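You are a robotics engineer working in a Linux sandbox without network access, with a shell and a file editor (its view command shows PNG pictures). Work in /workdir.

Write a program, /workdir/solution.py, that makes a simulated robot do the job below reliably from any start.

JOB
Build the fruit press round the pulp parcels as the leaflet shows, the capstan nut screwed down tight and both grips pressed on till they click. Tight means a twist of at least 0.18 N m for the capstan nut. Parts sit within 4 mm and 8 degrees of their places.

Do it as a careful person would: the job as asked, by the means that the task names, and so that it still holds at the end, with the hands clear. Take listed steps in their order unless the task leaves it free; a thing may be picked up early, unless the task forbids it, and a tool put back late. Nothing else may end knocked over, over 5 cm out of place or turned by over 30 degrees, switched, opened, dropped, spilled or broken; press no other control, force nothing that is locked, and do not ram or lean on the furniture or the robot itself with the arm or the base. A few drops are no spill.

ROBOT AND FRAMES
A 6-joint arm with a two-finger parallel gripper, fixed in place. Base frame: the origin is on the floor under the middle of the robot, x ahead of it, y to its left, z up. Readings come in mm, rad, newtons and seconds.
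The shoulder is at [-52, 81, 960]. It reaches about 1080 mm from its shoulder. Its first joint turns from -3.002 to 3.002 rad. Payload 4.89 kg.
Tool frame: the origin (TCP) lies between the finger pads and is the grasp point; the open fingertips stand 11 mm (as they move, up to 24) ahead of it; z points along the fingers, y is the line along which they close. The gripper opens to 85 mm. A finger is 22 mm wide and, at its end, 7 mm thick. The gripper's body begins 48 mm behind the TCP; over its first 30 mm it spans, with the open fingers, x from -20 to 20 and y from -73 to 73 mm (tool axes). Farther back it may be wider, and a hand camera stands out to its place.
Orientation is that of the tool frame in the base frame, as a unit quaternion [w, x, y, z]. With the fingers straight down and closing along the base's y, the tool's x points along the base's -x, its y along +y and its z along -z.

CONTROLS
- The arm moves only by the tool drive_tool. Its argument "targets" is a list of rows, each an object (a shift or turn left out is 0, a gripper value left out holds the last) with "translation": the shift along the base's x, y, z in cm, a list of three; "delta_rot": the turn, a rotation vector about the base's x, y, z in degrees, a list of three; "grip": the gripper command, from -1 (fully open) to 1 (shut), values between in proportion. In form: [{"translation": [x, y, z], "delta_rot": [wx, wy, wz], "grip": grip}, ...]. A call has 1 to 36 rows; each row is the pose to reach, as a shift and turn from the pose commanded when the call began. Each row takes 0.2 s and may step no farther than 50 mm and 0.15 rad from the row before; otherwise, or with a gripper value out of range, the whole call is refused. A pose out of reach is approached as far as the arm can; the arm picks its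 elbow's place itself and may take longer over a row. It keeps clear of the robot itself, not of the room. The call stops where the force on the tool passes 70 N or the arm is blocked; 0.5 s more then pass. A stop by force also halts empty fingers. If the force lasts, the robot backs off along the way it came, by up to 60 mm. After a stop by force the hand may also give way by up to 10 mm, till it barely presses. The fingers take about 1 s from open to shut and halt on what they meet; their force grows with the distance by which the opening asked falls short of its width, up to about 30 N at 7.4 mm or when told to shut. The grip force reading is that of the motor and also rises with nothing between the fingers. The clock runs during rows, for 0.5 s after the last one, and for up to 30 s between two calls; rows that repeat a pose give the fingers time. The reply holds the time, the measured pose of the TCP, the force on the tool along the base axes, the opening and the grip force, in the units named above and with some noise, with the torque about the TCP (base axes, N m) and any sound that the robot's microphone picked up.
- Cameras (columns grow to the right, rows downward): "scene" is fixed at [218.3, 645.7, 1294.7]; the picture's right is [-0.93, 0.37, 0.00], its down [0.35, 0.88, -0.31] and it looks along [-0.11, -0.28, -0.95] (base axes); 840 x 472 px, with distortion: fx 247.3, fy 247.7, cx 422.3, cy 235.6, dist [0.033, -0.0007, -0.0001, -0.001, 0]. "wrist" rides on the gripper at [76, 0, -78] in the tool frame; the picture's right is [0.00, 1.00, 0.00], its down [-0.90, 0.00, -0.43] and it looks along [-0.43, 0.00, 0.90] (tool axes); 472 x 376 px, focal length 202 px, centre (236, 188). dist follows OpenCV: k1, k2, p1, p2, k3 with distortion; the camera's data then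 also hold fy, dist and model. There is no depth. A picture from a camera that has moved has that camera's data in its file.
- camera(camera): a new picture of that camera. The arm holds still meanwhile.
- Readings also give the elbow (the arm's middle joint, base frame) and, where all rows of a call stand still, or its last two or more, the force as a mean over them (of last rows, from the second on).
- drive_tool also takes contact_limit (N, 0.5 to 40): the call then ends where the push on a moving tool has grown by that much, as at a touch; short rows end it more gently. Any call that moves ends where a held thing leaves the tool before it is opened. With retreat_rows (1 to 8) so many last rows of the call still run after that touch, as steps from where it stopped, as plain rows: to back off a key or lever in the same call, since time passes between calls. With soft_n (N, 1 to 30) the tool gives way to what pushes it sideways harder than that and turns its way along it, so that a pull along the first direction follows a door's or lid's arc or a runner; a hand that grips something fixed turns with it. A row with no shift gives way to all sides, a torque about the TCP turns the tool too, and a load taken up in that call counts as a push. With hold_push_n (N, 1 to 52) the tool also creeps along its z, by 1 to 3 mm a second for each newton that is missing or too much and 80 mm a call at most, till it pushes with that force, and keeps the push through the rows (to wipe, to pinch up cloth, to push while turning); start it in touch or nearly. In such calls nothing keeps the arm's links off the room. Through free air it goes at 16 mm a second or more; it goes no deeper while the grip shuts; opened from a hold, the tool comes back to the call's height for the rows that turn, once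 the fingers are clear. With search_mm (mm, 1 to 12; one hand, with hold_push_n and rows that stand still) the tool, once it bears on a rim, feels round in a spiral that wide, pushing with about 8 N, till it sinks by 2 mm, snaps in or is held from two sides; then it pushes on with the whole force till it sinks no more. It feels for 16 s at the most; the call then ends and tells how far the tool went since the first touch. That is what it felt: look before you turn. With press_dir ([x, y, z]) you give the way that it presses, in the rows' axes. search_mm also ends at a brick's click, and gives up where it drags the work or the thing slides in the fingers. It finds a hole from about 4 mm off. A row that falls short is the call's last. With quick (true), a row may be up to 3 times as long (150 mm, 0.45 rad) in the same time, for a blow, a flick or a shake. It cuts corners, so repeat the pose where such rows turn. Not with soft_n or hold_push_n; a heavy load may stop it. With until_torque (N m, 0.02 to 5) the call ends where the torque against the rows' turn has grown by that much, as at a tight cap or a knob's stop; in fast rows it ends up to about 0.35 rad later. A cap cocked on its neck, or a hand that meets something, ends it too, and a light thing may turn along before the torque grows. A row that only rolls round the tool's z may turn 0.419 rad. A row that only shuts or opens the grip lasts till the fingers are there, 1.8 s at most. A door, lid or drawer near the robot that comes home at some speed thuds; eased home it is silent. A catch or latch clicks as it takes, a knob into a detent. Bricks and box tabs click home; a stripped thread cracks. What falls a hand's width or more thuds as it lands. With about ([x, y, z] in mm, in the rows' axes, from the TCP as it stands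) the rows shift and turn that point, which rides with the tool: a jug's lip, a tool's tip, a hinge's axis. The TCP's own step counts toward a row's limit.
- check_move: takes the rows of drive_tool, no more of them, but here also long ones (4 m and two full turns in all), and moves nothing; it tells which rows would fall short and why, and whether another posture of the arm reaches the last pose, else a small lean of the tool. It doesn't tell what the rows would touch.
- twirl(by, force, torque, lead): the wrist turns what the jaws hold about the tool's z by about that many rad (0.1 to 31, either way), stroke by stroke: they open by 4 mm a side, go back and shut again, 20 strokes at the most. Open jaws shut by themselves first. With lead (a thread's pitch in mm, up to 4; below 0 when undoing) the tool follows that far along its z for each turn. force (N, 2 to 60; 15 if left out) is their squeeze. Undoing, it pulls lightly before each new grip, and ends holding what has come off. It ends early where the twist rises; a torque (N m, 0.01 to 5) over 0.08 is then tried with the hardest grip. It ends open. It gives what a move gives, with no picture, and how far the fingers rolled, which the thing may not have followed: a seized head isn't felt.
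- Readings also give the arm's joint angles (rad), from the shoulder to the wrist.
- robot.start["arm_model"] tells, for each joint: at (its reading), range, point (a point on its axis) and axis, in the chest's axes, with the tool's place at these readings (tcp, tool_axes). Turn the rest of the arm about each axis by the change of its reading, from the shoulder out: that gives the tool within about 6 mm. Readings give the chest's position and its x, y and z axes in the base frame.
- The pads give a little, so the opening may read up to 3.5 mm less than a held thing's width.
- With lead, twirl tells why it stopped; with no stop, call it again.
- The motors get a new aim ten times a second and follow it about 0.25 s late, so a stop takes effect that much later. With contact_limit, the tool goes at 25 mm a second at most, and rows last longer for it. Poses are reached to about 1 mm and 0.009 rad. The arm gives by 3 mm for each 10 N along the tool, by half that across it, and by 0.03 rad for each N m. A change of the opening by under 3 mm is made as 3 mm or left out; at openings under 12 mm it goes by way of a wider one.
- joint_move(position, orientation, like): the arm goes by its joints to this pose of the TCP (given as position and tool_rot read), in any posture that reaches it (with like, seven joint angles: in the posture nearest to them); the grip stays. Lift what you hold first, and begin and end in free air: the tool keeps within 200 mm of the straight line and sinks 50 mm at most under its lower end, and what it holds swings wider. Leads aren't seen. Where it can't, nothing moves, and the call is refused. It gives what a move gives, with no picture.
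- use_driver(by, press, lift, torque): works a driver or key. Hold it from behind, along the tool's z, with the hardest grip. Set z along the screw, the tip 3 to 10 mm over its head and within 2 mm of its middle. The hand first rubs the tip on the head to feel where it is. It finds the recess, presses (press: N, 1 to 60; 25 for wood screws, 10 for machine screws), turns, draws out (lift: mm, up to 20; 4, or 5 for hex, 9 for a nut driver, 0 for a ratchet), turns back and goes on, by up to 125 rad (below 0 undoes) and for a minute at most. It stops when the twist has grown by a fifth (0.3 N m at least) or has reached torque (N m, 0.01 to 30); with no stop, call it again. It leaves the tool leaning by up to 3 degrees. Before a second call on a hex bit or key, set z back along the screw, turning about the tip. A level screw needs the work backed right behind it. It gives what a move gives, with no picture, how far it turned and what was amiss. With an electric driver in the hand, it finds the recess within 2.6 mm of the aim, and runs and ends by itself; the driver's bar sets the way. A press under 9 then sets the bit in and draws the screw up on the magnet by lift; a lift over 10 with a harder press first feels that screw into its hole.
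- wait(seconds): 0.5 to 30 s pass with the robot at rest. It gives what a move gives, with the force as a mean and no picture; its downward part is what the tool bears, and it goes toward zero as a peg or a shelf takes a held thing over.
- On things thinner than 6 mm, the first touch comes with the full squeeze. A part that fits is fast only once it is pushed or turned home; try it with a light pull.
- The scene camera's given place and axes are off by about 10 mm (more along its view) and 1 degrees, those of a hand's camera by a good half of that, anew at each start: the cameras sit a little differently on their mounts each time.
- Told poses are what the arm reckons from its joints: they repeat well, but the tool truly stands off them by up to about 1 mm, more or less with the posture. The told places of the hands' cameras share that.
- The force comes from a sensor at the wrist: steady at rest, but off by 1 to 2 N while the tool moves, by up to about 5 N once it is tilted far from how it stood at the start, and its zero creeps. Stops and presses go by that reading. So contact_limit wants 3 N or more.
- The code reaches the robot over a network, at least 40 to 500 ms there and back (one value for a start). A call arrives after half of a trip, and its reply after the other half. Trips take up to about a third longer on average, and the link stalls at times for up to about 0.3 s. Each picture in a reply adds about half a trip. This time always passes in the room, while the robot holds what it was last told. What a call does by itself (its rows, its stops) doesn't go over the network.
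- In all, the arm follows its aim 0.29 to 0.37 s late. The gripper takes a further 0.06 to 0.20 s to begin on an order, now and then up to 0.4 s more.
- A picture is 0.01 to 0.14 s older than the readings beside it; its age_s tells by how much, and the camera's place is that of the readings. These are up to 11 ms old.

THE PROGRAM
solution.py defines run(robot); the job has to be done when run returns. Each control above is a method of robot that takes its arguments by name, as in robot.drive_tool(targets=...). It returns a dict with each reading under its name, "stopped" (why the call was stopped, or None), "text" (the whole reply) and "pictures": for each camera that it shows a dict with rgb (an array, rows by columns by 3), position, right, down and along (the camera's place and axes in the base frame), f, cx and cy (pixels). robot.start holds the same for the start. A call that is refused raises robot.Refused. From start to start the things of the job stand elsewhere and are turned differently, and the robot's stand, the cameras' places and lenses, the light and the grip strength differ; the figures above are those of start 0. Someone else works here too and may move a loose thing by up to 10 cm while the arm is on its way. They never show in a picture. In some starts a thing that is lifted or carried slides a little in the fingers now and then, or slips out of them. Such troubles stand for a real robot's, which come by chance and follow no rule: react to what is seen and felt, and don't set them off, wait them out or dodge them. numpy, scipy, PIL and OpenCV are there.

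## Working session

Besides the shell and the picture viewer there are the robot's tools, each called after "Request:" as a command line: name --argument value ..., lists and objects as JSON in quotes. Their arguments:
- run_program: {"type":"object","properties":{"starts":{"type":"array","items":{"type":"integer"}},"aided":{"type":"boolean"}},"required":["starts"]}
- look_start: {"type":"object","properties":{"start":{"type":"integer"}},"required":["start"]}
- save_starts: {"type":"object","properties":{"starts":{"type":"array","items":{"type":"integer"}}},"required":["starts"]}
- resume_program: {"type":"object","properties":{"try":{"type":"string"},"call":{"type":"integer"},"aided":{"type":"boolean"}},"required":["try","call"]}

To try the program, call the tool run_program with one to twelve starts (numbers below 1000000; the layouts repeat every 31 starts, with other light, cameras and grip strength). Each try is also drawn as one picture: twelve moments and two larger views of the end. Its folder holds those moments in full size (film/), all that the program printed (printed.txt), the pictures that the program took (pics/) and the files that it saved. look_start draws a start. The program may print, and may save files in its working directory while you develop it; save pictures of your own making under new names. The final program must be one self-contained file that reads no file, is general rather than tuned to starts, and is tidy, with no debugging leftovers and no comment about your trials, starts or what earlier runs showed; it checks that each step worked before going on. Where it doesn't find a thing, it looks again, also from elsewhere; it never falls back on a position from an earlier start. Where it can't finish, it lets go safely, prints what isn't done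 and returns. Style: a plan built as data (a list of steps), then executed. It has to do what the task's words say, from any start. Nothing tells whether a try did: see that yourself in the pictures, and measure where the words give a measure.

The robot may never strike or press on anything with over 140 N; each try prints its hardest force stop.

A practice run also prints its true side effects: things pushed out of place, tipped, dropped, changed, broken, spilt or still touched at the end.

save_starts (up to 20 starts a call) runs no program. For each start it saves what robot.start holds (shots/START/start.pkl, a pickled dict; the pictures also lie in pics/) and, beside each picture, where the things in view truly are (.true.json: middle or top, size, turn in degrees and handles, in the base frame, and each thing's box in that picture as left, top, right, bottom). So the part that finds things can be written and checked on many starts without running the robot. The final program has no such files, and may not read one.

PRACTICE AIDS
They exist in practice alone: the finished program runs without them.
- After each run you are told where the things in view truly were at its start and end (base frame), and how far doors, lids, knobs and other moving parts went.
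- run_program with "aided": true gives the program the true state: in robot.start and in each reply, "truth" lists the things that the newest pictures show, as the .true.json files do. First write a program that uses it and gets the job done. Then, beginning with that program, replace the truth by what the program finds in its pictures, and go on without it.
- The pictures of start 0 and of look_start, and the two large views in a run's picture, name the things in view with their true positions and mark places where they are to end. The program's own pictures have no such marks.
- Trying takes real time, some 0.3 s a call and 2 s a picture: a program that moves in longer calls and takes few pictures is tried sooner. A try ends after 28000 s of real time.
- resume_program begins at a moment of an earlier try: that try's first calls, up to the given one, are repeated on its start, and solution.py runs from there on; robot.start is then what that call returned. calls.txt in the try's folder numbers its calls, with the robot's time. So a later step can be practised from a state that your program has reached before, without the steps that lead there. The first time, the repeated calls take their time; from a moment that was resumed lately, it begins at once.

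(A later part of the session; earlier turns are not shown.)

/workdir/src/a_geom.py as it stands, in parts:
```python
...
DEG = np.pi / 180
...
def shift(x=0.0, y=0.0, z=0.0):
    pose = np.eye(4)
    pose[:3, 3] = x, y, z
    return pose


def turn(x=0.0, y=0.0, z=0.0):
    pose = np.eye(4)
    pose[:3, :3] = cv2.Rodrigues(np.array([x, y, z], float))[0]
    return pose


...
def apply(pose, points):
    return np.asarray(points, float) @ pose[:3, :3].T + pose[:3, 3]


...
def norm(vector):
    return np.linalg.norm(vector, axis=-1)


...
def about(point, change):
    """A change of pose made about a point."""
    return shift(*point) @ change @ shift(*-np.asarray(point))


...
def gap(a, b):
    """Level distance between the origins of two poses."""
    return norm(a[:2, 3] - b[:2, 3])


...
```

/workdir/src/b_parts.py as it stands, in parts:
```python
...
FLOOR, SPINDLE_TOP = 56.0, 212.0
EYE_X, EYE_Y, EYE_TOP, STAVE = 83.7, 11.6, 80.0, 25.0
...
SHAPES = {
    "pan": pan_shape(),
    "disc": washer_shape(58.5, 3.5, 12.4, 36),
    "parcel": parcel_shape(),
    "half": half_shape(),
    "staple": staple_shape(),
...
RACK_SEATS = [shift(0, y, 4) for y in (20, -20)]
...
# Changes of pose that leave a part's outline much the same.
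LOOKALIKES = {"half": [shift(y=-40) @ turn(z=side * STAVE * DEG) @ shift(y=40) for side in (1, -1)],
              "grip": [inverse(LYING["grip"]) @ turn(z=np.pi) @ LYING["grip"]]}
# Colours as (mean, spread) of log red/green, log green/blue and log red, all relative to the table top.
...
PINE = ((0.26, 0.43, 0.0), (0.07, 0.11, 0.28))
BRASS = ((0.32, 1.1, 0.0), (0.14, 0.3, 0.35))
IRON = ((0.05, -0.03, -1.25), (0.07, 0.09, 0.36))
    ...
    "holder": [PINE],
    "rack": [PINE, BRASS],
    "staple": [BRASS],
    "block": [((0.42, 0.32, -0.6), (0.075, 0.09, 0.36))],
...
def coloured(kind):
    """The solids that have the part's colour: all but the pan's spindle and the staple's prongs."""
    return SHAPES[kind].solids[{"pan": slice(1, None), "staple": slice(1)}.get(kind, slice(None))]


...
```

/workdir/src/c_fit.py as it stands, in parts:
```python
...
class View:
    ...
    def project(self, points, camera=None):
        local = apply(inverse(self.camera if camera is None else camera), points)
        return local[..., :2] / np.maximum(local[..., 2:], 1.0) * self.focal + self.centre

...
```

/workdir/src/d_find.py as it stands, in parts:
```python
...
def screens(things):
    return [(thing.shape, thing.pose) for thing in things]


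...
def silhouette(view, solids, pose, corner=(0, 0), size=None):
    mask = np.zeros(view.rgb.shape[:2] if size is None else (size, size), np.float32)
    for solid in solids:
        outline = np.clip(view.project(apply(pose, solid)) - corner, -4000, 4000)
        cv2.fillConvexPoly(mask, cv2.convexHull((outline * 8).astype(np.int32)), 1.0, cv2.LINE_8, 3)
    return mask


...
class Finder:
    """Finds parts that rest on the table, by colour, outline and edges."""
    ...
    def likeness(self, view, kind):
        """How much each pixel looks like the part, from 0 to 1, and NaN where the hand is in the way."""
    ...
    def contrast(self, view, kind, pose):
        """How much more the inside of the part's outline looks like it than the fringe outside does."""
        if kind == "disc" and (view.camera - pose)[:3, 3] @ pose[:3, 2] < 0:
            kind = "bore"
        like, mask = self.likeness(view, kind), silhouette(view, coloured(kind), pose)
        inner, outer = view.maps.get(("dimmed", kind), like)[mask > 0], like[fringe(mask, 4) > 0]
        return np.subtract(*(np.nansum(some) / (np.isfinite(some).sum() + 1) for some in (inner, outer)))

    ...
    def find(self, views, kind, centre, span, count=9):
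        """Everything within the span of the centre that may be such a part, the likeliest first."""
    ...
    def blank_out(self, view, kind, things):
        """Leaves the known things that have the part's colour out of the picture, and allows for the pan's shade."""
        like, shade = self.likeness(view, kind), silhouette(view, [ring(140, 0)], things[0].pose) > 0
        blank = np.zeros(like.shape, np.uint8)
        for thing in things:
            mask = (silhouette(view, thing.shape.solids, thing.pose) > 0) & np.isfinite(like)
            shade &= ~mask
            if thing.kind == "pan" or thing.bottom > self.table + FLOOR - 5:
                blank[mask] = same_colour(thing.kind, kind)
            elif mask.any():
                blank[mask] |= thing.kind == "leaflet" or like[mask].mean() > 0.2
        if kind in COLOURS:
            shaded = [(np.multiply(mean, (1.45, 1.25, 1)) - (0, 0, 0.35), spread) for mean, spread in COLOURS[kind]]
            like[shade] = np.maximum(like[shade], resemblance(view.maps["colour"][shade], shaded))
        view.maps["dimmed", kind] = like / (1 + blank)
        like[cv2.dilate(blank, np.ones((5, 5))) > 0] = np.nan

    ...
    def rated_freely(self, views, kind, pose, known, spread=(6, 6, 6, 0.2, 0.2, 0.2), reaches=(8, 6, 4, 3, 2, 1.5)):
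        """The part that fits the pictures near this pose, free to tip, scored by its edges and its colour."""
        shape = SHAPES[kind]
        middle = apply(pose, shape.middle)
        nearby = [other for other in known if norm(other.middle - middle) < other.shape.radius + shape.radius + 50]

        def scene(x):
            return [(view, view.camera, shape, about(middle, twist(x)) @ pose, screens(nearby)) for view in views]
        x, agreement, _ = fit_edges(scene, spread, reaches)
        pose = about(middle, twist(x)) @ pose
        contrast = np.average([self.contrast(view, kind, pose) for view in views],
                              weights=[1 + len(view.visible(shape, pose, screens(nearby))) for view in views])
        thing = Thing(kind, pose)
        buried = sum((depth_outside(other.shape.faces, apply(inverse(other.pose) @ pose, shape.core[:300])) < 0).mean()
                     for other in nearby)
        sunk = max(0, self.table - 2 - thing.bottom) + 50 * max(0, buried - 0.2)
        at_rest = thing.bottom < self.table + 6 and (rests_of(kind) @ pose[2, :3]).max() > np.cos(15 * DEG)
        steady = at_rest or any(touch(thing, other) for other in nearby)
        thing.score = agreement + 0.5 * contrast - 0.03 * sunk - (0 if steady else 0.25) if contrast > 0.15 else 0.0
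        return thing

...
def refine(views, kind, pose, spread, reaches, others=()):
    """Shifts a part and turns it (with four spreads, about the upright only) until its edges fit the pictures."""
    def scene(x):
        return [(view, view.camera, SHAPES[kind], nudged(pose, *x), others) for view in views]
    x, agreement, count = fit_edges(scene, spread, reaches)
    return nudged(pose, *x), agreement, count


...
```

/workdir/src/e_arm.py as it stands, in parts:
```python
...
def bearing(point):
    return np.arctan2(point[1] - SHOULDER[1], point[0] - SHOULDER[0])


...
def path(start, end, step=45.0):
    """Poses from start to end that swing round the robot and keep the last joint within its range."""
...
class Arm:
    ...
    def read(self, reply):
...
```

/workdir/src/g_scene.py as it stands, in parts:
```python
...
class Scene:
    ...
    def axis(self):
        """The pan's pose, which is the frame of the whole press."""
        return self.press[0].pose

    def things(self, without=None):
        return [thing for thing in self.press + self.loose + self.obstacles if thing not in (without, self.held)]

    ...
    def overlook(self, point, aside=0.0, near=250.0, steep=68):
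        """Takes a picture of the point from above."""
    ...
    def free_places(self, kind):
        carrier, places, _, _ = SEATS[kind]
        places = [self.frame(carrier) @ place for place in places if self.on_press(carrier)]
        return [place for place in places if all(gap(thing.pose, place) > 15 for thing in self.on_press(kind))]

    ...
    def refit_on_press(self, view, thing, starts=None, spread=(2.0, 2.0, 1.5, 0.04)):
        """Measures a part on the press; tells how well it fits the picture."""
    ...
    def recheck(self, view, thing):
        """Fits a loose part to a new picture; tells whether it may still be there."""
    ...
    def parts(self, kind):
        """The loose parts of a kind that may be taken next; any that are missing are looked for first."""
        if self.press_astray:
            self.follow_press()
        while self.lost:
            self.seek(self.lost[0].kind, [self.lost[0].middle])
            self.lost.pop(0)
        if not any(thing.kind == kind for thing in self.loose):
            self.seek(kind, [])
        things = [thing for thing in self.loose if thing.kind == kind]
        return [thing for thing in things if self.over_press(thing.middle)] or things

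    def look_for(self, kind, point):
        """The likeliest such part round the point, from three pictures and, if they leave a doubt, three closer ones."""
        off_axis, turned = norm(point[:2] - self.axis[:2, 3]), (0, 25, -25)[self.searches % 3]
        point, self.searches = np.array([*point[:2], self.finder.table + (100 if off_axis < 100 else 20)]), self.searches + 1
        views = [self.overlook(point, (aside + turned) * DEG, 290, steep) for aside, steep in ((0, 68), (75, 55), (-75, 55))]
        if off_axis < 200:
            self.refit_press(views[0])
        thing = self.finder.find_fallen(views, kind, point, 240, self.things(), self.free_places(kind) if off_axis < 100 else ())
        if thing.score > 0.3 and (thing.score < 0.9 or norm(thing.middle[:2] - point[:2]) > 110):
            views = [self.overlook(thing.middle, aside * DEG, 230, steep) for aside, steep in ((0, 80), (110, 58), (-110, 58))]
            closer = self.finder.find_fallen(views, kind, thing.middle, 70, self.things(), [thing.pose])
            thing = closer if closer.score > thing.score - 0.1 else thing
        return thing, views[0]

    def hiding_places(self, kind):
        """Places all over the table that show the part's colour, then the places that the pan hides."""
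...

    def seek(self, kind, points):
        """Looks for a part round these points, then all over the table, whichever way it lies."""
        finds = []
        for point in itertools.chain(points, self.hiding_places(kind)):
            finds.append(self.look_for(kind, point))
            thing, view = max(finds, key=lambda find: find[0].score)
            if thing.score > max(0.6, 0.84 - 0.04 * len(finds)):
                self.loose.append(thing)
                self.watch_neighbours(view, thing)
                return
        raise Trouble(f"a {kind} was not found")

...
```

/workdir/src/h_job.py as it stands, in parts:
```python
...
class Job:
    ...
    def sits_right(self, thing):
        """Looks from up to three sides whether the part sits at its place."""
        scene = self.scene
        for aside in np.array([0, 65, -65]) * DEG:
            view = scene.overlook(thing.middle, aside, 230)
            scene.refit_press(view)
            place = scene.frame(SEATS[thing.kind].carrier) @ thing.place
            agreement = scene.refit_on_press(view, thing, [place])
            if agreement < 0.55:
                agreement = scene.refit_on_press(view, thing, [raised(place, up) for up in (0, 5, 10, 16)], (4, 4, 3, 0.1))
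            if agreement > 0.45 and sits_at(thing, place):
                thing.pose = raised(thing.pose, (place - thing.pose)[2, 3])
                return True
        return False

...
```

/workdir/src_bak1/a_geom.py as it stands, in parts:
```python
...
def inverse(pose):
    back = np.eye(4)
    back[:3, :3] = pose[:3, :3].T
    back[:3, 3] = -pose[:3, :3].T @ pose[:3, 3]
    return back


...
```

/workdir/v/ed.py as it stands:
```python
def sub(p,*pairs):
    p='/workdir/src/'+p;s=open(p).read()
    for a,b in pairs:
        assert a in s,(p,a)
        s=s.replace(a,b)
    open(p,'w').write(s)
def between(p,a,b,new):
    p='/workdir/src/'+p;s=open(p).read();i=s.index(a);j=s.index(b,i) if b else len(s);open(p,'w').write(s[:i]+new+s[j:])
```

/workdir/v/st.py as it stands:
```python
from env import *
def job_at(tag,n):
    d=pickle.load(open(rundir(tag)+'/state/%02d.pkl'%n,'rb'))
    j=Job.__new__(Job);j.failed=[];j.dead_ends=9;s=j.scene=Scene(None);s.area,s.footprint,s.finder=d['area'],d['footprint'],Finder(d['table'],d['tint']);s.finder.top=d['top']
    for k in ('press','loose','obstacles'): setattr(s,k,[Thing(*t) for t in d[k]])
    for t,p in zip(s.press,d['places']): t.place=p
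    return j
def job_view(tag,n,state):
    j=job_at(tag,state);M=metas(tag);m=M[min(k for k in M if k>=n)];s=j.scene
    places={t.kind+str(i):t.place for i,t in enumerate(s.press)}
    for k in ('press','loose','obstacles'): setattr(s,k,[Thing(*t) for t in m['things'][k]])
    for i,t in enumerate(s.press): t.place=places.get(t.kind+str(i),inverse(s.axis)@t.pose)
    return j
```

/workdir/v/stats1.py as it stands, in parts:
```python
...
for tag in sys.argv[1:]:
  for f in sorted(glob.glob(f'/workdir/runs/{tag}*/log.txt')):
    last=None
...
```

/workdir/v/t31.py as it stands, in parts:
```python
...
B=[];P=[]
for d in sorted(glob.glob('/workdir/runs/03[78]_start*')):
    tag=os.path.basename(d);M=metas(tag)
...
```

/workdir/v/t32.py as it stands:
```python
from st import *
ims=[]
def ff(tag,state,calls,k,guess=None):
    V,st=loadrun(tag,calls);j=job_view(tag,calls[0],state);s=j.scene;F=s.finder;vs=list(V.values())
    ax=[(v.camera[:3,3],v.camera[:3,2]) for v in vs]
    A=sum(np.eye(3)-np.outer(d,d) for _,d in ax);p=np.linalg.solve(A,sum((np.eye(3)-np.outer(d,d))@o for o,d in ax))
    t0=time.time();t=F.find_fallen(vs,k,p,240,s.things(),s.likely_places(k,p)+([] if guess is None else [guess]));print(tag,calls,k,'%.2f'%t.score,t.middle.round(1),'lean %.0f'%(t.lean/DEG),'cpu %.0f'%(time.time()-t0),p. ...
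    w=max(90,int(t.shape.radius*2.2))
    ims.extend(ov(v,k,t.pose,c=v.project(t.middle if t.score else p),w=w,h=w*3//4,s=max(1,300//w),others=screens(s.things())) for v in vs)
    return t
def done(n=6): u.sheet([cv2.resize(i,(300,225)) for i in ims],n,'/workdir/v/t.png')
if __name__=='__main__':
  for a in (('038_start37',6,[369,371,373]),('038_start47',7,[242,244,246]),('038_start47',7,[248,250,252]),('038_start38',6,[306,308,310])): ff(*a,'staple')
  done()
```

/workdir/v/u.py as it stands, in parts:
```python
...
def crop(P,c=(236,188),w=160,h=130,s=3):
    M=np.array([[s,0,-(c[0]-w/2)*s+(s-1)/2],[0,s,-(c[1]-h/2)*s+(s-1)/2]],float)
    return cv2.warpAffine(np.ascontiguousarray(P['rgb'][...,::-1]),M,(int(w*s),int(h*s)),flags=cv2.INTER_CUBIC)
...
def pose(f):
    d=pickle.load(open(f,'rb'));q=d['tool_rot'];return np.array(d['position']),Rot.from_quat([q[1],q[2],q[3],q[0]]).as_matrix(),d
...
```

View /workdir/v/t.png

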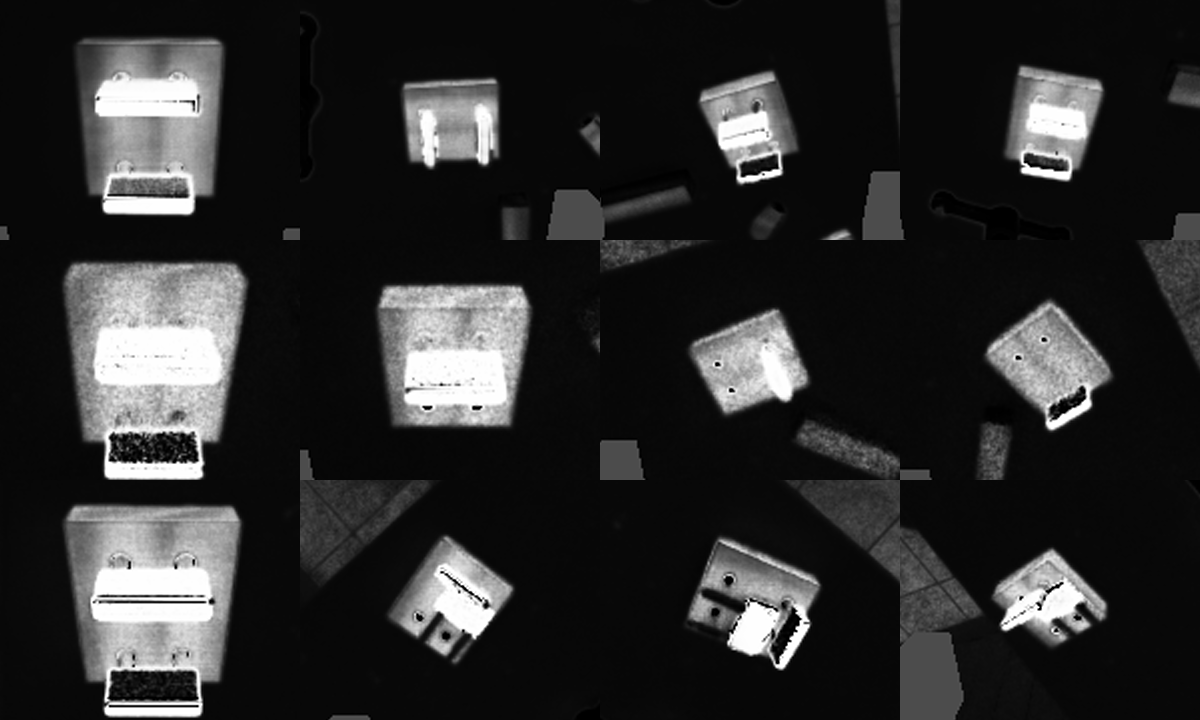

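```bash
cd /workdir/v; python3 - <<'E'
from ed import *
sub('b_parts.py',
('BRASS = ((0.32, 1.1, 0.0), (0.14, 0.3, 0.35))','BRASS = [((0.29, 1.12, -0.05), (0.11, 0.19, 0.32)), ((0.55, 1.75, -0.2), (0.12, 0.25, 0.32))]'),
('"rack": [PINE, BRASS]','"rack": [PINE] + BRASS'),
('"staple": [BRASS]','"staple": BRASS'),
('''LOOKALIKES = {"half": [shift(y=-40) @ turn(z=side * STAVE * DEG) @ shift(y=40) for side in (1, -1)],
''','''LOOKALIKES = {"half": [about((0, -40, 0), turn(z=side * STAVE * DEG)) for side in (1, -1)] + [about((0, 0, 42.4), turn(y=np.pi))],
              "staple": [about((0, 0, 39.5), turn(y=np.pi))],
'''))
sub('d_find.py',
('''            elif mask.any():
''','''            elif mask.any() and (thing.kind, kind) != ("holder", "staple"):
'''),
('''        sunk = max(0, self.table - 2 - thing.bottom) + 50 * max(0, buried - 0.2)
''','''        sunk = max(0, self.table - 2 - thing.bottom) + 50 * max(0, buried - 0.2)
        in_pan = apply(inverse(known[0].pose) @ pose, shape.hull)
        if norm(in_pan[:, :2]).max() < 94 and in_pan[:, 2].max() > FLOOR:
            sunk += max(0, FLOOR - 3 - in_pan[:, 2].min())
'''))
sub('g_scene.py',
('''            self.seek(self.lost[0].kind, [self.lost[0].middle])''','''            self.seek(self.lost[0].kind, [self.lost[0].pose])'''),
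('''    def look_for(self, kind, point):
        """The likeliest such part round the point, from three pictures and, if they leave a doubt, three closer ones."""
''','''    def likely_places(self, kind, point):
        """The seats near the point, on the press or in the holder, that such a part may have dropped into."""
        seats = [thing.pose @ seat for thing in self.obstacles if (thing.kind, kind) == ("holder", "staple") for seat in RACK_SEATS]
        seats = [seat for seat in seats if all(gap(thing.pose, seat) > 15 for thing in self.loose)]
        return [place for place in seats + self.free_places(kind) if norm(place[:2, 3] - point[:2]) < 150]

    def look_for(self, kind, point, guesses=()):
        """The likeliest such part round the point, from three pictures and, if they leave a doubt, three closer ones."""
'''),
('self.things(), self.free_places(kind) if off_axis < 100 else ())','self.things(), [*guesses, *self.likely_places(kind, point)])'),
('''    def seek(self, kind, points):
        """Looks for a part round these points, then all over the table, whichever way it lies."""
        finds = []
        for point in itertools.chain(points, self.hiding_places(kind)):
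            finds.append(self.look_for(kind, point))
''','''    def seek(self, kind, guesses=()):
        """Looks for a part round these poses, then all over the table, whichever way it lies."""
        finds = []
        for point in itertools.chain((apply(pose, SHAPES[kind].middle) for pose in guesses), self.hiding_places(kind)):
            finds.append(self.look_for(kind, point, () if finds else guesses))
'''),
('self.seek(kind, [])','self.seek(kind)'))
sub('h_job.py',
('''            agreement = scene.refit_on_press(view, thing, [place])
''','''            agreement = scene.refit_on_press(view, thing, [place] + [place @ change for change in LOOKALIKES.get(thing.kind, ())])
'''))
E
cat >> t32.py <<'E'
E
cat > t33.py <<'E'
from t32 import *
for a in (('038_start37',6,[369,371,373]),('038_start47',7,[242,244,246]),('038_start47',7,[248,250,252]),('038_start38',6,[306,308,310]),('038_start41',6,[324,326,328]),('038_start41',6,[338,340,342]),('038_start41',6,[344,346,348]),('038_start41',6,[372,374,376])): ff(*a,'staple')
for a in (('038_start37',4,[143,145,147]),('038_start37',4,[149,151,153])): ff(*a,'half')
done()
E
OMP_NUM_THREADS=1 python3 t33.py
```

```text
038_start37 [369, 371, 373] staple 1.05 [ 253.7 -577.6  768.2] lean 0 cpu 1 [ 253. -579.  761.]
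038_start47 [242, 244, 246] staple 0.82 [ 560.9 -142.2  767.8] lean 0 cpu 12 [ 560. -145.  754.]
038_start47 [248, 250, 252] staple 0.81 [ 560.8 -142.5  767.4] lean 0 cpu 11 [ 567. -131.  768.]
038_start38 [306, 308, 310] staple 1.04 [ 280.1 -430.7  764.4] lean 93 cpu 4 [ 332. -443.  759.]
038_start41 [324, 326, 328] staple 0.93 [633.1 285.5 829.4] lean 163 cpu 15 [624. 292. 835.]
038_start41 [338, 340, 342] staple 0.86 [628.1 291.  805. ] lean 0 cpu 13 [633. 284. 836.]
038_start41 [344, 346, 348] staple 0.85 [628.2 289.9 803.7] lean 6 cpu 12 [628. 291. 801.]
038_start41 [372, 374, 376] staple 0.00 [  0.    0.  764.5] lean 0 cpu 5 [632. 292. 814.]
038_start37 [143, 145, 147] half 1.12 [ 942.7 -357.9  782.6] lean 180 cpu 5 [ 728. -355.  841.]
038_start37 [149, 151, 153] half 1.10 [ 941.8 -358.8  782.2] lean 180 cpu 4 [ 945. -355.  783.]
```

View /workdir/v/t.png

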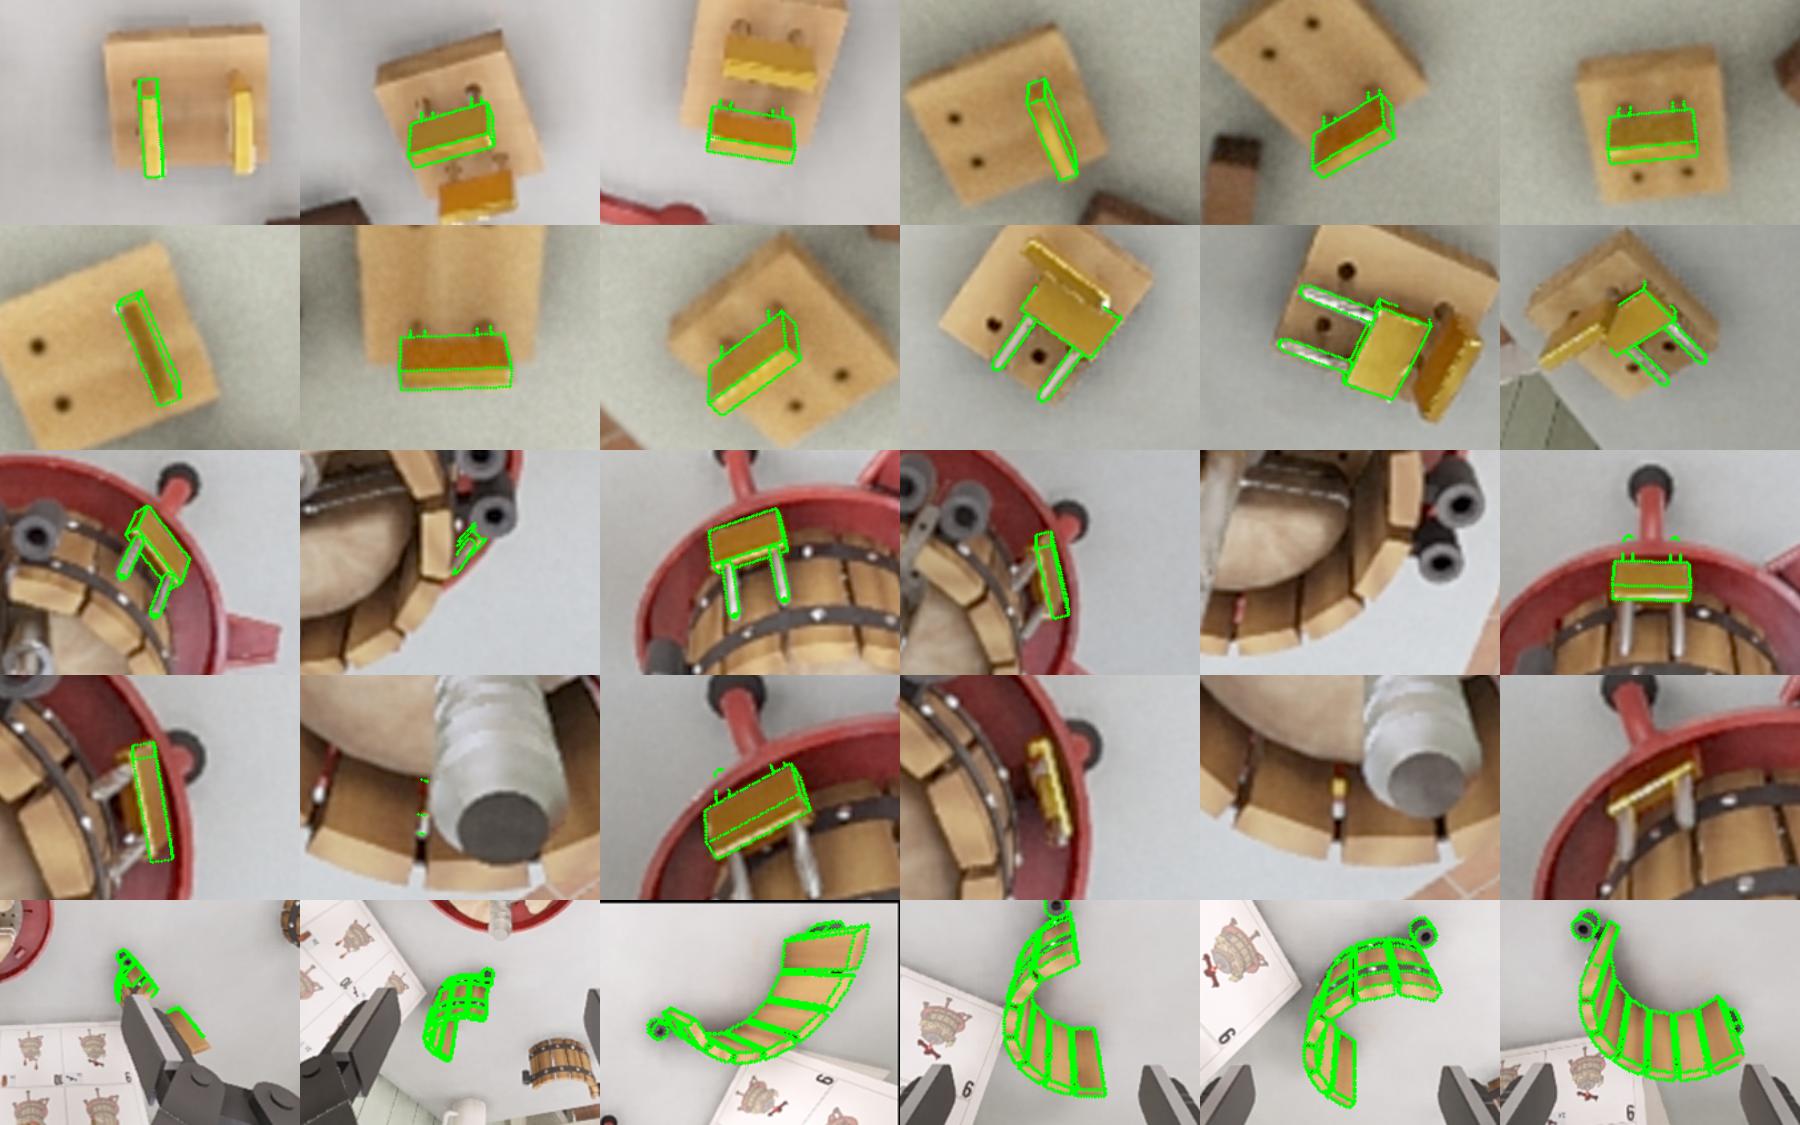

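```bash
cd /workdir; cat src/e_arm.py; cd v; cat > t34.py <<'E'
from t32 import *
t=ff('038_start41',6,[324,326,328],'staple')
for calls,T in (([324,326,328],t.pose),([338,340,342,344,348],t.pose)):
    V,st=loadrun('038_start41',calls);F=Finder(st['table'],st['tint'])
    for n,v in V.items():
        L=F.likeness(v,'staple');mm=cv2.erode(silhouette(v,coloured('staple'),T),np.ones((3,3)))>0
        print(n,np.percentile(v.maps['colour'][mm],[20,50,80],axis=0).round(2).tolist(),'%.2f'%np.nanmean(L[mm]))
V,st=loadrun('038_start41',[372,374,376]);F=Finder(st['table'],st['tint'])
for n,v in V.items():
    ims.append(u.crop(dict(rgb=np.dstack([np.nan_to_num(F.likeness(v,'staple'))*255]*3).astype('u1')),v.project(np.array([632,292,814])),90,68,3))
    q=v.project(np.array([632,292,806.])).astype(int);print(v.maps['colour'][q[1]-4:q[1]+5:2,q[0]].round(2).tolist())
done()
E
OMP_NUM_THREADS=1 python3 t34.py
```

```text
# ---------------------------------------------------------------- the arm

SHOULDER = np.array([60.0, 0.0, 960.0])
UPPER_ARM, FOREARM, WRIST_SIDE, WRIST_LINK, TOOL_LENGTH = 425.0, 392.0, 134.0, 100.0, 242.0
ROLL_LIMIT, FARTHEST = 2.92, 1150.0
FINGERS_DOWN = turn(y=np.pi)


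class Trouble(Exception):
    """A step can't be done."""


class Setback(Trouble):
    """Something went wrong that another go may mend."""


def wrist_axes(position, pointing):
    """The wrist's centre, the axis of the lifting joints and the wrist's middle link, for a TCP and finger direction."""
    centre = position - TOOL_LENGTH * pointing
    x, y, _ = centre - SHOULDER
    swivel = np.arctan2(y, x) - np.arcsin(min(1.0, WRIST_SIDE / np.hypot(x, y)))
    side = np.array([-np.sin(swivel), np.cos(swivel), 0.0])
    link = np.cross(pointing, side)
    return centre, side, link / norm(link)


class Posture:
    """How the arm stands, elbow up, with the tool at a pose."""

    def __init__(self, tool):
        centre, side, link = wrist_axes(tool[:3, 3], tool[:3, 2])
        wrist = centre - WRIST_LINK * link - WRIST_SIDE * side
        span = norm(wrist - SHOULDER)
        self.roll = np.arctan2(np.cross(-link, tool[:3, 0]) @ tool[:3, 2], -link @ tool[:3, 0])
        self.slack = UPPER_ARM + FOREARM - span
        self.possible = self.slack > 2.5 and span > 235 and abs(self.roll) < ROLL_LIMIT and abs(tool[:3, 2] @ side) < 0.86
        out = (wrist - SHOULDER) / span
        ahead = (span ** 2 + UPPER_ARM ** 2 - FOREARM ** 2) / (2 * span)
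        elbow = SHOULDER + ahead * out + np.sqrt(max(0.0, UPPER_ARM ** 2 - ahead ** 2)) * np.cross(out, side)
        corner = wrist + WRIST_SIDE * side
        self.links = [(elbow + 3 * side, wrist + 3 * side, 65), (wrist, corner, 44), (corner - 30 * link, centre, 43),
                      (elbow, elbow + 150 * side, 70)]


def bearing(point):
    return np.arctan2(point[1] - SHOULDER[1], point[0] - SHOULDER[0])


def distance_out(point):
    return norm(np.asarray(point)[:2] - SHOULDER[:2])


def polar(angle, radius, z):
    return np.array([SHOULDER[0] + radius * np.cos(angle), radius * np.sin(angle), z])


def hand_pose(point, yaw, tilt=0.0):
    """The tool at a point, its camera on the side away from yaw, its fingers tilted towards yaw."""
    return shift(*point) @ turn(z=yaw) @ turn(y=-tilt) @ FINGERS_DOWN


def raised(pose, by):
    return shift(z=by) @ pose


def within_reach(pose):
    """The pose, drawn in towards the robot as far as it has to be."""
    for _ in range(12):
        lack = 2.7 - Posture(pose).slack
        if lack < 0.1:
            break
        pose = shift(*(SHOULDER - polar(bearing(pose[:3, 3]), lack, SHOULDER[2]))) @ pose
    return pose


def path(start, end, step=45.0):
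    """Poses from start to end that swing round the robot and keep the last joint within its range."""
    ends = [np.array([bearing(pose[:3, 3]), distance_out(pose[:3, 3]), pose[2, 3], *pose[:3, 2], Posture(pose).roll])
            for pose in (start, end)]

    def at(share):
        blend = ends[0] + share * (ends[1] - ends[0])
        pose = shift(*polar(*blend[:3]))
        pointing = blend[3:6] / norm(blend[3:6])
        link = wrist_axes(pose[:3, 3], pointing)[2]
        pose[:3, :3] = np.c_[-link, np.cross(link, pointing), pointing]
        return within_reach(pose @ turn(z=blend[6]))

    probes = [at(share) for share in np.linspace(0, 1, 9)]
    rows = 8 * max(max(norm(a[:3, 3] - b[:3, 3]) / step, norm(rotvec(inverse(a) @ b)) / 0.125)
                   for a, b in zip(probes, probes[1:]))
    count = max(1, int(np.ceil(rows)))
    return [at((i + 1) / count) for i in range(count)]


class Arm:
    """The robot's controls in terms of poses, with the latest readings."""

    def __init__(self, robot):
        self.robot = robot
        self.mount_error, self.clicks, self.dropped = np.eye(4), 0, False
        self.read(robot.start)
        self.aim, self.doubt, self.asked_opening = self.tool, 1.0, self.opening
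        self.mounts = [inverse(self.tool) @ View(robot.start["pictures"]["wrist"], self.tool, self.opening).told]

    def read(self, reply):
        w, x, y, z = reply["tool_rot"]
        self.tool = shift(*reply["position"])
        self.tool[:3, :3] = Rotation.from_quat([x, y, z, w]).as_matrix()
        text = reply.get("text", "")
        self.opening = reply["opening"]
        self.stopped = reply.get("stopped") or ("the arm leant on something" if "leant on" in text else None)
        self.clicks += bool(re.search(r"heard:.*(snap|click)", text))
        self.dropped |= "left the tool" in (self.stopped or "")

    @property
    def gripping(self):
        return self.opening > self.asked_opening + 2.5

    @property
    def mount(self):
        """The camera's told pose in the tool frame, averaged to get rid of the readings' rounding."""
        return mean_pose(self.mounts)

    def look(self):
        view = View(self.robot.camera(camera="wrist")["pictures"]["wrist"], self.tool, self.opening)
        if len(self.mounts) < 20:
            self.mounts.append(inverse(self.tool) @ view.told)
        self.tool = view.tool = view.told @ inverse(self.mount)
        view.camera = view.told @ self.mount_error
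        return view

    def follow(self, poses, opening=None, **options):
        """Drives through the poses; tells whether it got to the last one."""
        for first in range(0, len(poses), 36):
            batch = poses[first:first + 36]
            rows = [{"translation": ((pose[:3, 3] - self.aim[:3, 3]) / 10).tolist(),
                     "delta_rot": (rotvec(pose @ inverse(self.aim)) / DEG).tolist()} for pose in batch]
            if opening is not None:
                rows[0]["grip"], self.asked_opening = float(np.clip(1 - opening / 42.5, -1, 1)), opening
            try:
                self.read(self.robot.drive_tool(targets=rows, **options))
            except self.robot.Refused as refusal:
                raise Setback(f"a move was refused: {refusal}") from refusal
            if self.stopped:
                self.forget_aim(batch[0] if norm(rotvec(inverse(batch[0]) @ batch[-1])) < 0.02 else self.tool)
                return False
            self.aim = batch[-1]
        return True

    def forget_aim(self, turned_like=None):
        """After a stop, takes the measured place for the commanded one."""
        self.aim, self.doubt = (self.tool if turned_like is None else turned_like).copy(), 4.0
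        self.aim[:3, 3] = self.tool[:3, 3]

    def move(self, *targets, opening=None, step=45.0):
        """Goes through free air to each target in turn."""
        poses = [self.aim]
        for target in targets:
            poses += path(poses[-1], target, step)
        if not self.follow(poses[1:], opening):
            raise Setback("the arm was stopped: " + self.stopped)
        gain = max(0.15, self.doubt / (self.doubt + 1))
        offset = inverse(self.aim) @ self.tool
        self.aim, self.doubt = self.aim @ twist(gain * np.r_[offset[:3, 3], rotvec(offset)]), gain

    def feel(self, target, limit, slow_start=0.0, slow_end=6.0):
        """Goes straight to the target, slowest at both ends; tells whether something pushed back on the way."""
        start, length = self.aim, norm(target[:3, 3] - self.aim[:3, 3])
        change, done, poses = rotvec(target @ inverse(start)), 0.0, []
        while done < length or not poses:
            done += 1.5 if done < slow_start or done > length - slow_end - 5 else 5.0
            share = min(1.0, done / max(length, 1e-6))
            poses.append(turn(*share * change) @ start)
            poses[-1][:3, 3] = start[:3, 3] + share * (target[:3, 3] - start[:3, 3])
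        return not self.follow(poses, contact_limit=limit)

    def press_down(self, force, **options):
        """Bears down with this force for a second, or for as long as a search takes."""
        before = self.aim
        self.follow([before] * 5, hold_push_n=force, press_dir=[0, 0, -1], **options)
        self.forget_aim(before)

    def twirl(self, **options):
        """Turns what is between the fingers; tells whether it got tight."""
        self.read(self.robot.twirl(**options))
        self.asked_opening = self.opening
        self.forget_aim()
        return "torque" in (self.stopped or "")

    def set_opening(self, opening):
        self.follow([self.aim], opening)

    def rest(self):
        self.read(self.robot.wait(seconds=0.5))

    def aimed_at(self, point, yaw, elevation, distance):
        """The tool pose from which the camera looks at the point, towards yaw and down by the elevation."""
        camera = shift(*point) @ turn(z=yaw) @ turn(y=elevation + np.pi / 2) @ turn(z=np.pi / 2) @ shift(z=-distance)
        return camera @ inverse(self.mount)
038_start41 [324, 326, 328] staple 0.93 [633.1 285.5 829.4] lean 163 cpu 16 [624. 292. 835.]
324 [[0.24, 0.74, -0.31], [0.37, 1.06, -0.25], [0.44, 1.26, -0.14]] 0.71
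326 [[0.2, 0.19, -0.68], [0.25, 0.36, -0.38], [0.48, 0.47, 0.04]] 0.07
328 [[0.36, 0.92, -0.4], [0.57, 1.4, -0.37], [0.59, 1.56, -0.32]] 0.74
338 [[0.23, 0.57, -0.44], [0.39, 0.77, -0.22], [0.45, 1.08, -0.12]] 0.49
340 [[0.35, 0.46, -1.09], [0.47, 0.55, -0.74], [0.53, 0.63, -0.37]] 0.06
342 [[0.25, 0.79, -0.34], [0.4, 1.27, -0.29], [0.44, 1.41, -0.26]] 0.73
344 [[0.2, 0.55, -0.52], [0.42, 0.78, -0.29], [0.61, 1.12, -0.15]] 0.38
348 [[0.38, 0.95, -0.4], [0.56, 1.46, -0.36], [0.59, 1.61, -0.31]] 0.78
[[0.10000000149011612, 0.47999998927116394, 0.20000000298023224], [0.20999999344348907, 1.1100000143051147, -0.20000000298023224], [0.23999999463558197, 1.25, -0.23999999463558197], [0.3400000035762787, 1.9299999475479126, -0.3700000047683716], [0.3100000023841858, 1.4900000095367432, -0.27000001072883606]]
[[0.28999999165534973, 0.27000001072883606, -0.7400000095367432], [0.8100000023841858, 0.8600000143051147, -1.7799999713897705], [0.6100000143051147, 0.5400000214576721, -1.5199999809265137], [0.5899999737739563, 1.7599999904632568, -1.5], [0.6100000143051147, 1.840000033378601, -1.1799999475479126]]
[[1.8600000143051147, 0.9300000071525574, -1.0099999904632568], [1.5199999809265137, 1.2699999809265137, -1.0099999904632568], [1.6699999570846558, 1.1100000143051147, -1.0099999904632568], [0.6700000166893005, 1.25, -0.8600000143051147], [0.10000000149011612, 0.23999999463558197, 0.20999999344348907]]
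```

```bash
cd /workdir/v; python3 - <<'E'
from ed import *
sub('b_parts.py',
('BRASS = [((0.29, 1.12, -0.05), (0.11, 0.19, 0.32)), ((0.55, 1.75, -0.2), (0.12, 0.25, 0.32))]','''# Brass takes on the colour of what it mirrors: the room, the floor or the pan.
BRASS = [((0.29, 1.12, -0.05), (0.11, 0.19, 0.32)), ((0.55, 1.7, -0.2), (0.12, 0.25, 0.32)), ((1.4, 1.15, -0.9), (0.35, 0.16, 0.35))]'''))
sub('d_find.py',
('''        if norm(in_pan[:, :2]).max() < 94 and in_pan[:, 2].max() > FLOOR:
            sunk += max(0, FLOOR - 3 - in_pan[:, 2].min())
''','''        heights = in_pan[norm(in_pan[:, :2]) < 92, 2] - FLOOR
        sunk += max(0, min(heights.max(initial=0), -3 - heights.min(initial=0)))
'''))
sub('g_scene.py',
('''    def look_for(self, kind, point, guesses=()):''','''    def views_round(self, point, near, angles):
        """Pictures of a point from these angles aside and above; one beside the press is looked at from outside."""
        x, y, _ = self.axis[:3, 3] - point
        ahead, fan = (np.arctan2(y, x) - bearing(point), 0.6) if 65 < np.hypot(x, y) < 170 else (0, 1)
        return [self.overlook(point, ahead + fan * aside * DEG, near, steep) for aside, steep in angles]

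    def look_for(self, kind, point, guesses=()):'''),
('''views = [self.overlook(point, (aside + turned) * DEG, 290, steep) for aside, steep in ((0, 68), (75, 55), (-75, 55))]''',
 '''views = self.views_round(point, 290, ((turned, 68), (turned + 75, 55), (turned - 75, 55)))'''),
('''views = [self.overlook(thing.middle, aside * DEG, 230, steep) for aside, steep in ((0, 80), (110, 58), (-110, 58))]''',
 '''views = self.views_round(thing.middle, 230, ((0, 80), (110, 58), (-110, 58)))'''))
E
cat > t33.py <<'E'
from t32 import *
for a in (('038_start41',6,[324,326,328]),('038_start41',6,[338,340,342]),('038_start41',6,[344,346,348]),('038_start41',6,[372,374,376]),('038_start41',6,[394,396,398]),('038_start41',6,[400,402,404])): ff(*a,'staple')
M=metas('038_start34');ks=sorted(M)
for n in (233,239,270,342): i=ks.index(n);ff('038_start34',6,ks[i-2:i+1],'staple')
done()
E
OMP_NUM_THREADS=1 python3 t33.py
```

```text
038_start41 [324, 326, 328] staple 0.92 [633.1 285.6 829.3] lean 163 cpu 16 [624. 292. 835.]
038_start41 [338, 340, 342] staple 0.95 [633.2 285.6 829.6] lean 164 cpu 9 [633. 284. 836.]
038_start41 [344, 346, 348] staple 0.78 [635.3 283.9 825.7] lean 147 cpu 13 [628. 291. 801.]
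038_start41 [372, 374, 376] staple 0.73 [632.6 290.8 819.9] lean 166 cpu 12 [632. 292. 814.]
038_start41 [394, 396, 398] staple 0.82 [632.5 291.7 819.5] lean 179 cpu 11 [637. 280. 836.]
038_start41 [400, 402, 404] staple 0.56 [647.5 292.3 816.3] lean 105 cpu 7 [634. 290. 806.]
038_start34 [229, 231, 233] staple 0.00 [  0.    0.  764.1] lean 0 cpu 0 [ 742. -653.  752.]
038_start34 [235, 237, 239] staple 0.00 [  0.    0.  764.1] lean 0 cpu 8 [ 710. -557.  771.]
038_start34 [266, 268, 270] staple 0.12 [ 639.5 -734.9  937.3] lean 60 cpu 7 [ 689. -545.  832.]
038_start34 [338, 340, 342] staple 0.88 [ 711.7 -536.2  751.4] lean 100 cpu 12 [ 678. -558.  773.]
```

View /workdir/v/t.png

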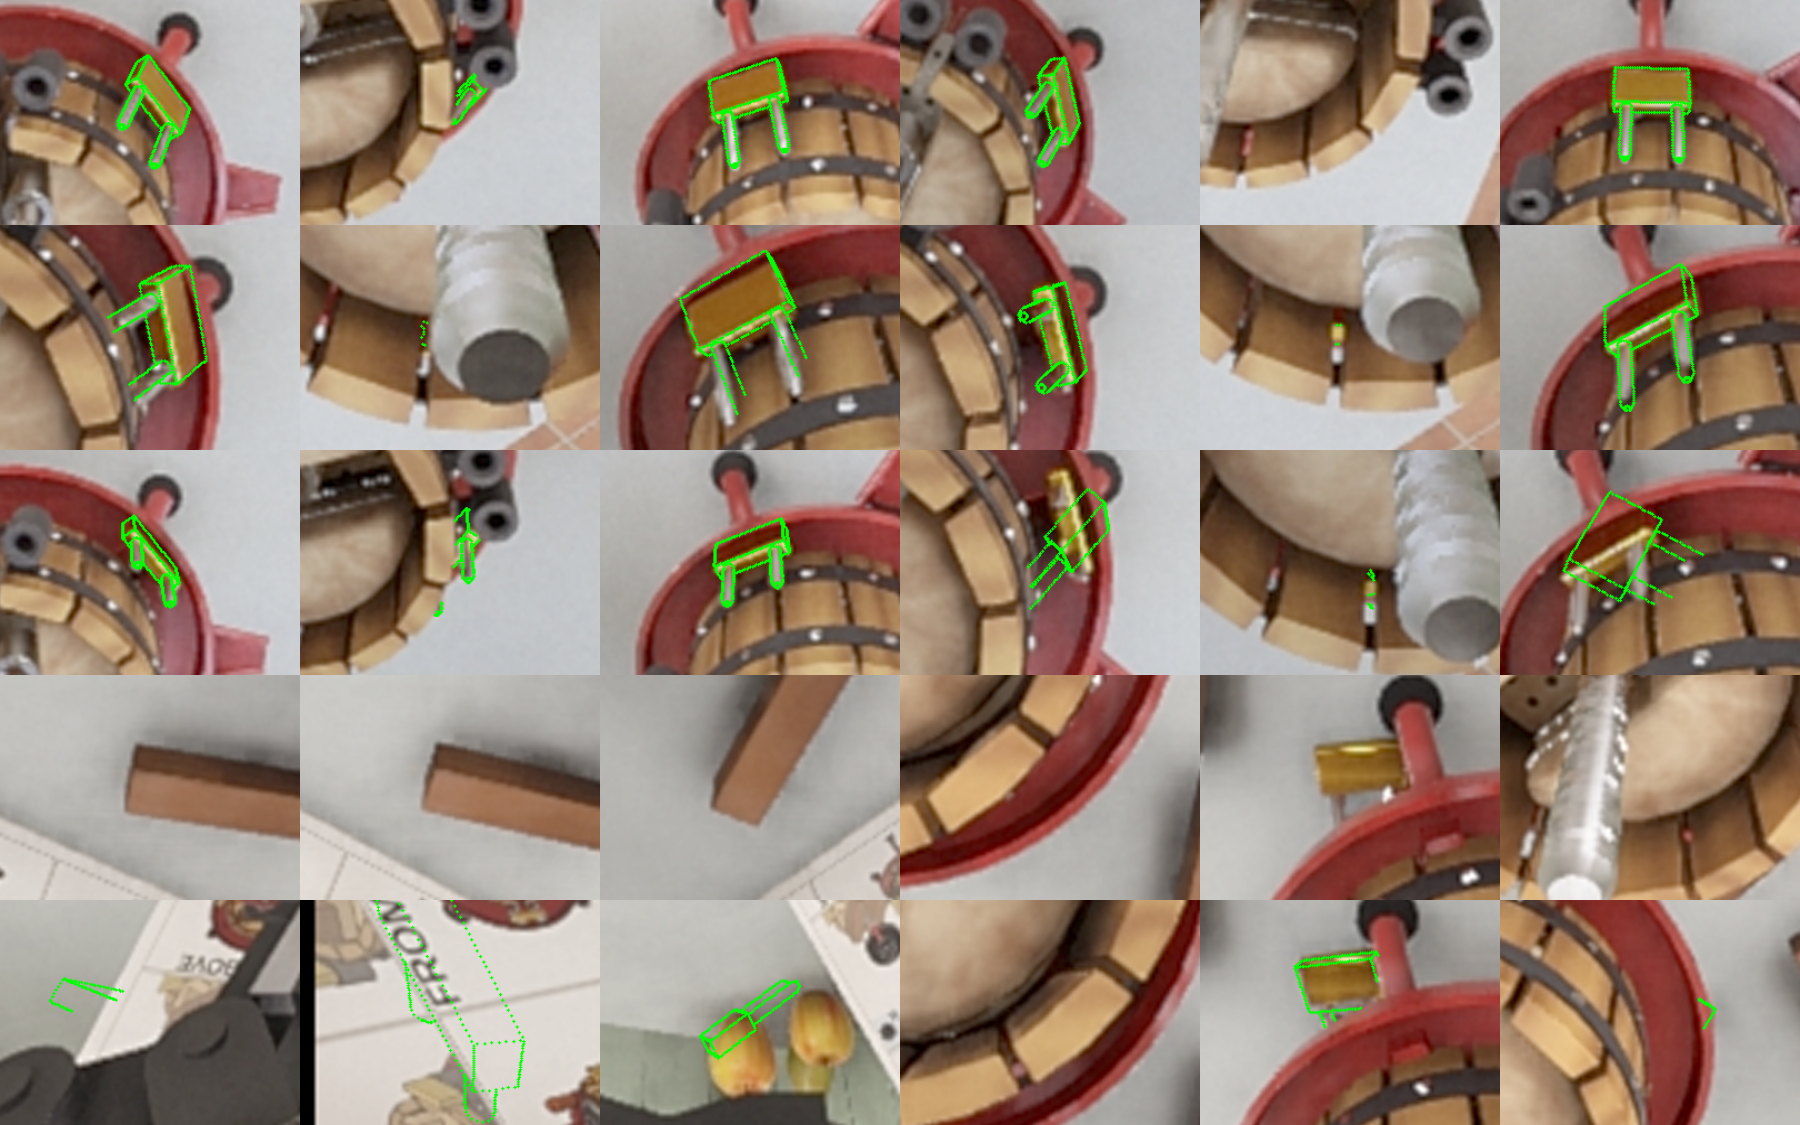

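```bash
cd /workdir/v; cat > t35.py <<'E'
from st import *
import re
for d in sorted(glob.glob('/workdir/runs/03[78]_start*'))[int(sys.argv[1])::2]:
    tag=os.path.basename(d);log=open(d+'/log.txt').read();M=metas(tag);out=[]
    V,st=loadrun(tag,sorted(M)[:18]);F=Finder(st['table'],st['tint']);F.top=st['top']
    vs=[v for v in V.values() if v.meta['things'] and v.meta['things']['press']][:10]
    r=F.find(vs,'rack',st['press'][0][1][:3,3],700);h=[T for k,T in st['obstacles'] if k=='holder'][0]
    out.append('rack '+' '.join('%.2f/%.1f'%(t.score,gap(t.pose,h)) for t in r[:2]))
    for m in re.finditer(r'\[(\d+) \d+s\] recheck (half|staple) (\w+).*at \[(.*)\]',log):
        n,k=int(m[1]),m[2];p=np.array(m[4].split(),float);V,_=loadrun(tag,[n]);j=job_view(tag,n,1);s=j.scene;v=V[n]
        t=min((t for t in s.loose if t.kind==k),key=lambda t:norm(t.middle-p))
        if t.lean>.02: continue
        others=screens(o for o in s.things(t) if gap(o.pose,t.pose)<260)
        a=[refine([v],k,T,(5,5,.5,.1),(8,5,3,2,1.5),others)[1] for T in (t.pose,t.pose@LOOKALIKES[k][-1])]
        ok=s.recheck(v,t)
        out.append('%s%d %.2f/%.2f c%.2f%s'%(k[0],n,*a,s.finder.contrast(v,k,t.pose),'' if ok and t.lean<.1 else ' ***%s %.0f'%(ok,t.lean/DEG)))
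    print(tag[:3],tag[9:],' | '.join(out),flush=True)
E
(OMP_NUM_THREADS=1 python3 t35.py 0 > o0 2>&1 &  OMP_NUM_THREADS=1 python3 t35.py 1 > o1 2>&1; wait); cat o0 o1
```

```text
037 101 rack 1.04/0.1 0.58/828.2 | h107 0.74/0.65 c0.56 | h125 0.72/0.44 c0.71 | h139 0.75/0.66 c0.65 | s157 0.81/0.47 c0.69 | s174 0.70/0.42 c0.75
037 105 rack 1.15/0.1 | h112 0.77/0.68 c0.62 | h130 0.77/0.67 c0.49 | s155 0.70/0.42 c0.67 | s172 0.75/0.41 c0.71
037 108 rack 1.11/0.6 | h133 0.67/0.59 c0.67 | h151 0.71/0.58 c0.37 | s169 0.72/0.41 c0.68 | s186 0.68/0.40 c0.74
037 116 rack 1.11/0.0 | h93 0.68/0.63 c0.68 | h111 0.68/0.61 c0.54 | s129 0.66/0.37 c0.76 | s146 0.66/0.39 c0.75
037 120 rack 1.05/0.1 | h114 0.67/0.59 c0.28 | h154 0.70/0.62 c0.46 | s173 0.58/0.35 c0.70 | s190 0.54/0.35 c0.75
037 127 rack 1.14/0.0
038 34 rack 1.08/0.0 | h152 0.76/0.62 c0.71 | h177 0.73/0.61 c0.66 | s195 0.64/0.33 c0.75 | s247 0.84/0.45 c0.73
038 37 rack 1.19/0.0 | h131 0.76/0.55 c0.55 | h155 0.55/0.49 c0.67 | h174 0.74/0.81 c0.62 ***True 180 | h251 0.64/0.73 c0.58 ***True 180 | h342 0.75/0.63 c0.65 | s360 0.71/0.39 c0.75
038 41 rack 1.20/0.0 | h169 0.72/0.61 c0.54 | h187 0.74/0.54 c0.67 | h204 0.80/0.72 c0.71 | s222 0.67/0.39 c0.72 | s240 0.84/0.48 c0.60
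038 45 rack 1.23/0.0 | h95 0.76/0.66 c0.69 | h246 0.75/0.65 c0.70 | h264 0.77/0.67 c0.51 | s282 0.75/0.43 c0.72 | s299 0.77/0.49 c0.70
037 102 rack 1.04/0.0 | h93 0.65/0.41 c0.67 | h111 0.67/0.55 c0.71 | s129 0.65/0.37 c0.50 | s146 0.61/0.37 c0.61
037 106 rack 1.08/0.0 | h94 0.69/0.61 c0.53 | h112 0.70/0.48 c0.64 | s130 0.65/0.34 c0.65 | s147 0.69/0.39 c0.71
037 110 rack 0.87/1.8 | h111 0.63/0.50 c0.58 | h130 0.69/0.55 c0.50 | s149 0.60/0.35 c0.62 | s166 0.54/0.34 c0.65
037 118 rack 1.08/0.0 | h94 0.65/0.58 c0.56 | h113 0.65/0.59 c0.55 | s131 0.52/0.30 c0.72 | s148 0.50/0.27 c0.73
037 124 rack 1.23/0.0 0.58/240.3 | h94 0.77/0.66 c0.42 | h112 0.76/0.67 c0.49 | h157 0.71/0.66 c0.50 | h174 0.76/0.66 c0.38 | h214 0.79/0.69 c0.58 | s232 0.75/0.43 c0.67 | s249 0.78/0.49 c0.69
037 129 rack 1.02/0.5 | h166 0.61/0.55 c0.63 | h184 0.62/0.54 c0.58 | s202 0.63/0.38 c0.69 | s219 0.50/0.31 c0.72
038 35 rack 1.24/0.0 | h130 0.75/0.64 c0.67 | h154 0.75/0.66 c0.62 | h194 0.77/0.66 c0.68 | h240 0.58/0.65 c0.56 ***True 180 | s287 0.69/0.38 c0.73 | s304 0.78/0.42 c0.71
038 38 rack 1.17/0.0 | h180 0.74/0.66 c0.59 | h198 0.74/0.65 c0.65 | h262 0.74/0.70 c0.58 | h277 0.71/0.64 c0.51 | s295 0.75/0.39 c0.66
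038 42 rack 1.19/0.0 | h111 0.78/0.70 c0.60 | h129 0.78/0.66 c0.51 | s147 0.80/0.49 c0.66 | s224 0.83/0.49 c0.72
038 47 rack 0.96/0.3 | h185 0.62/0.53 c0.34 | h203 0.60/0.53 c0.54 | s221 0.50/0.31 c0.68 | s238 0.44/0.32 c0.64
```

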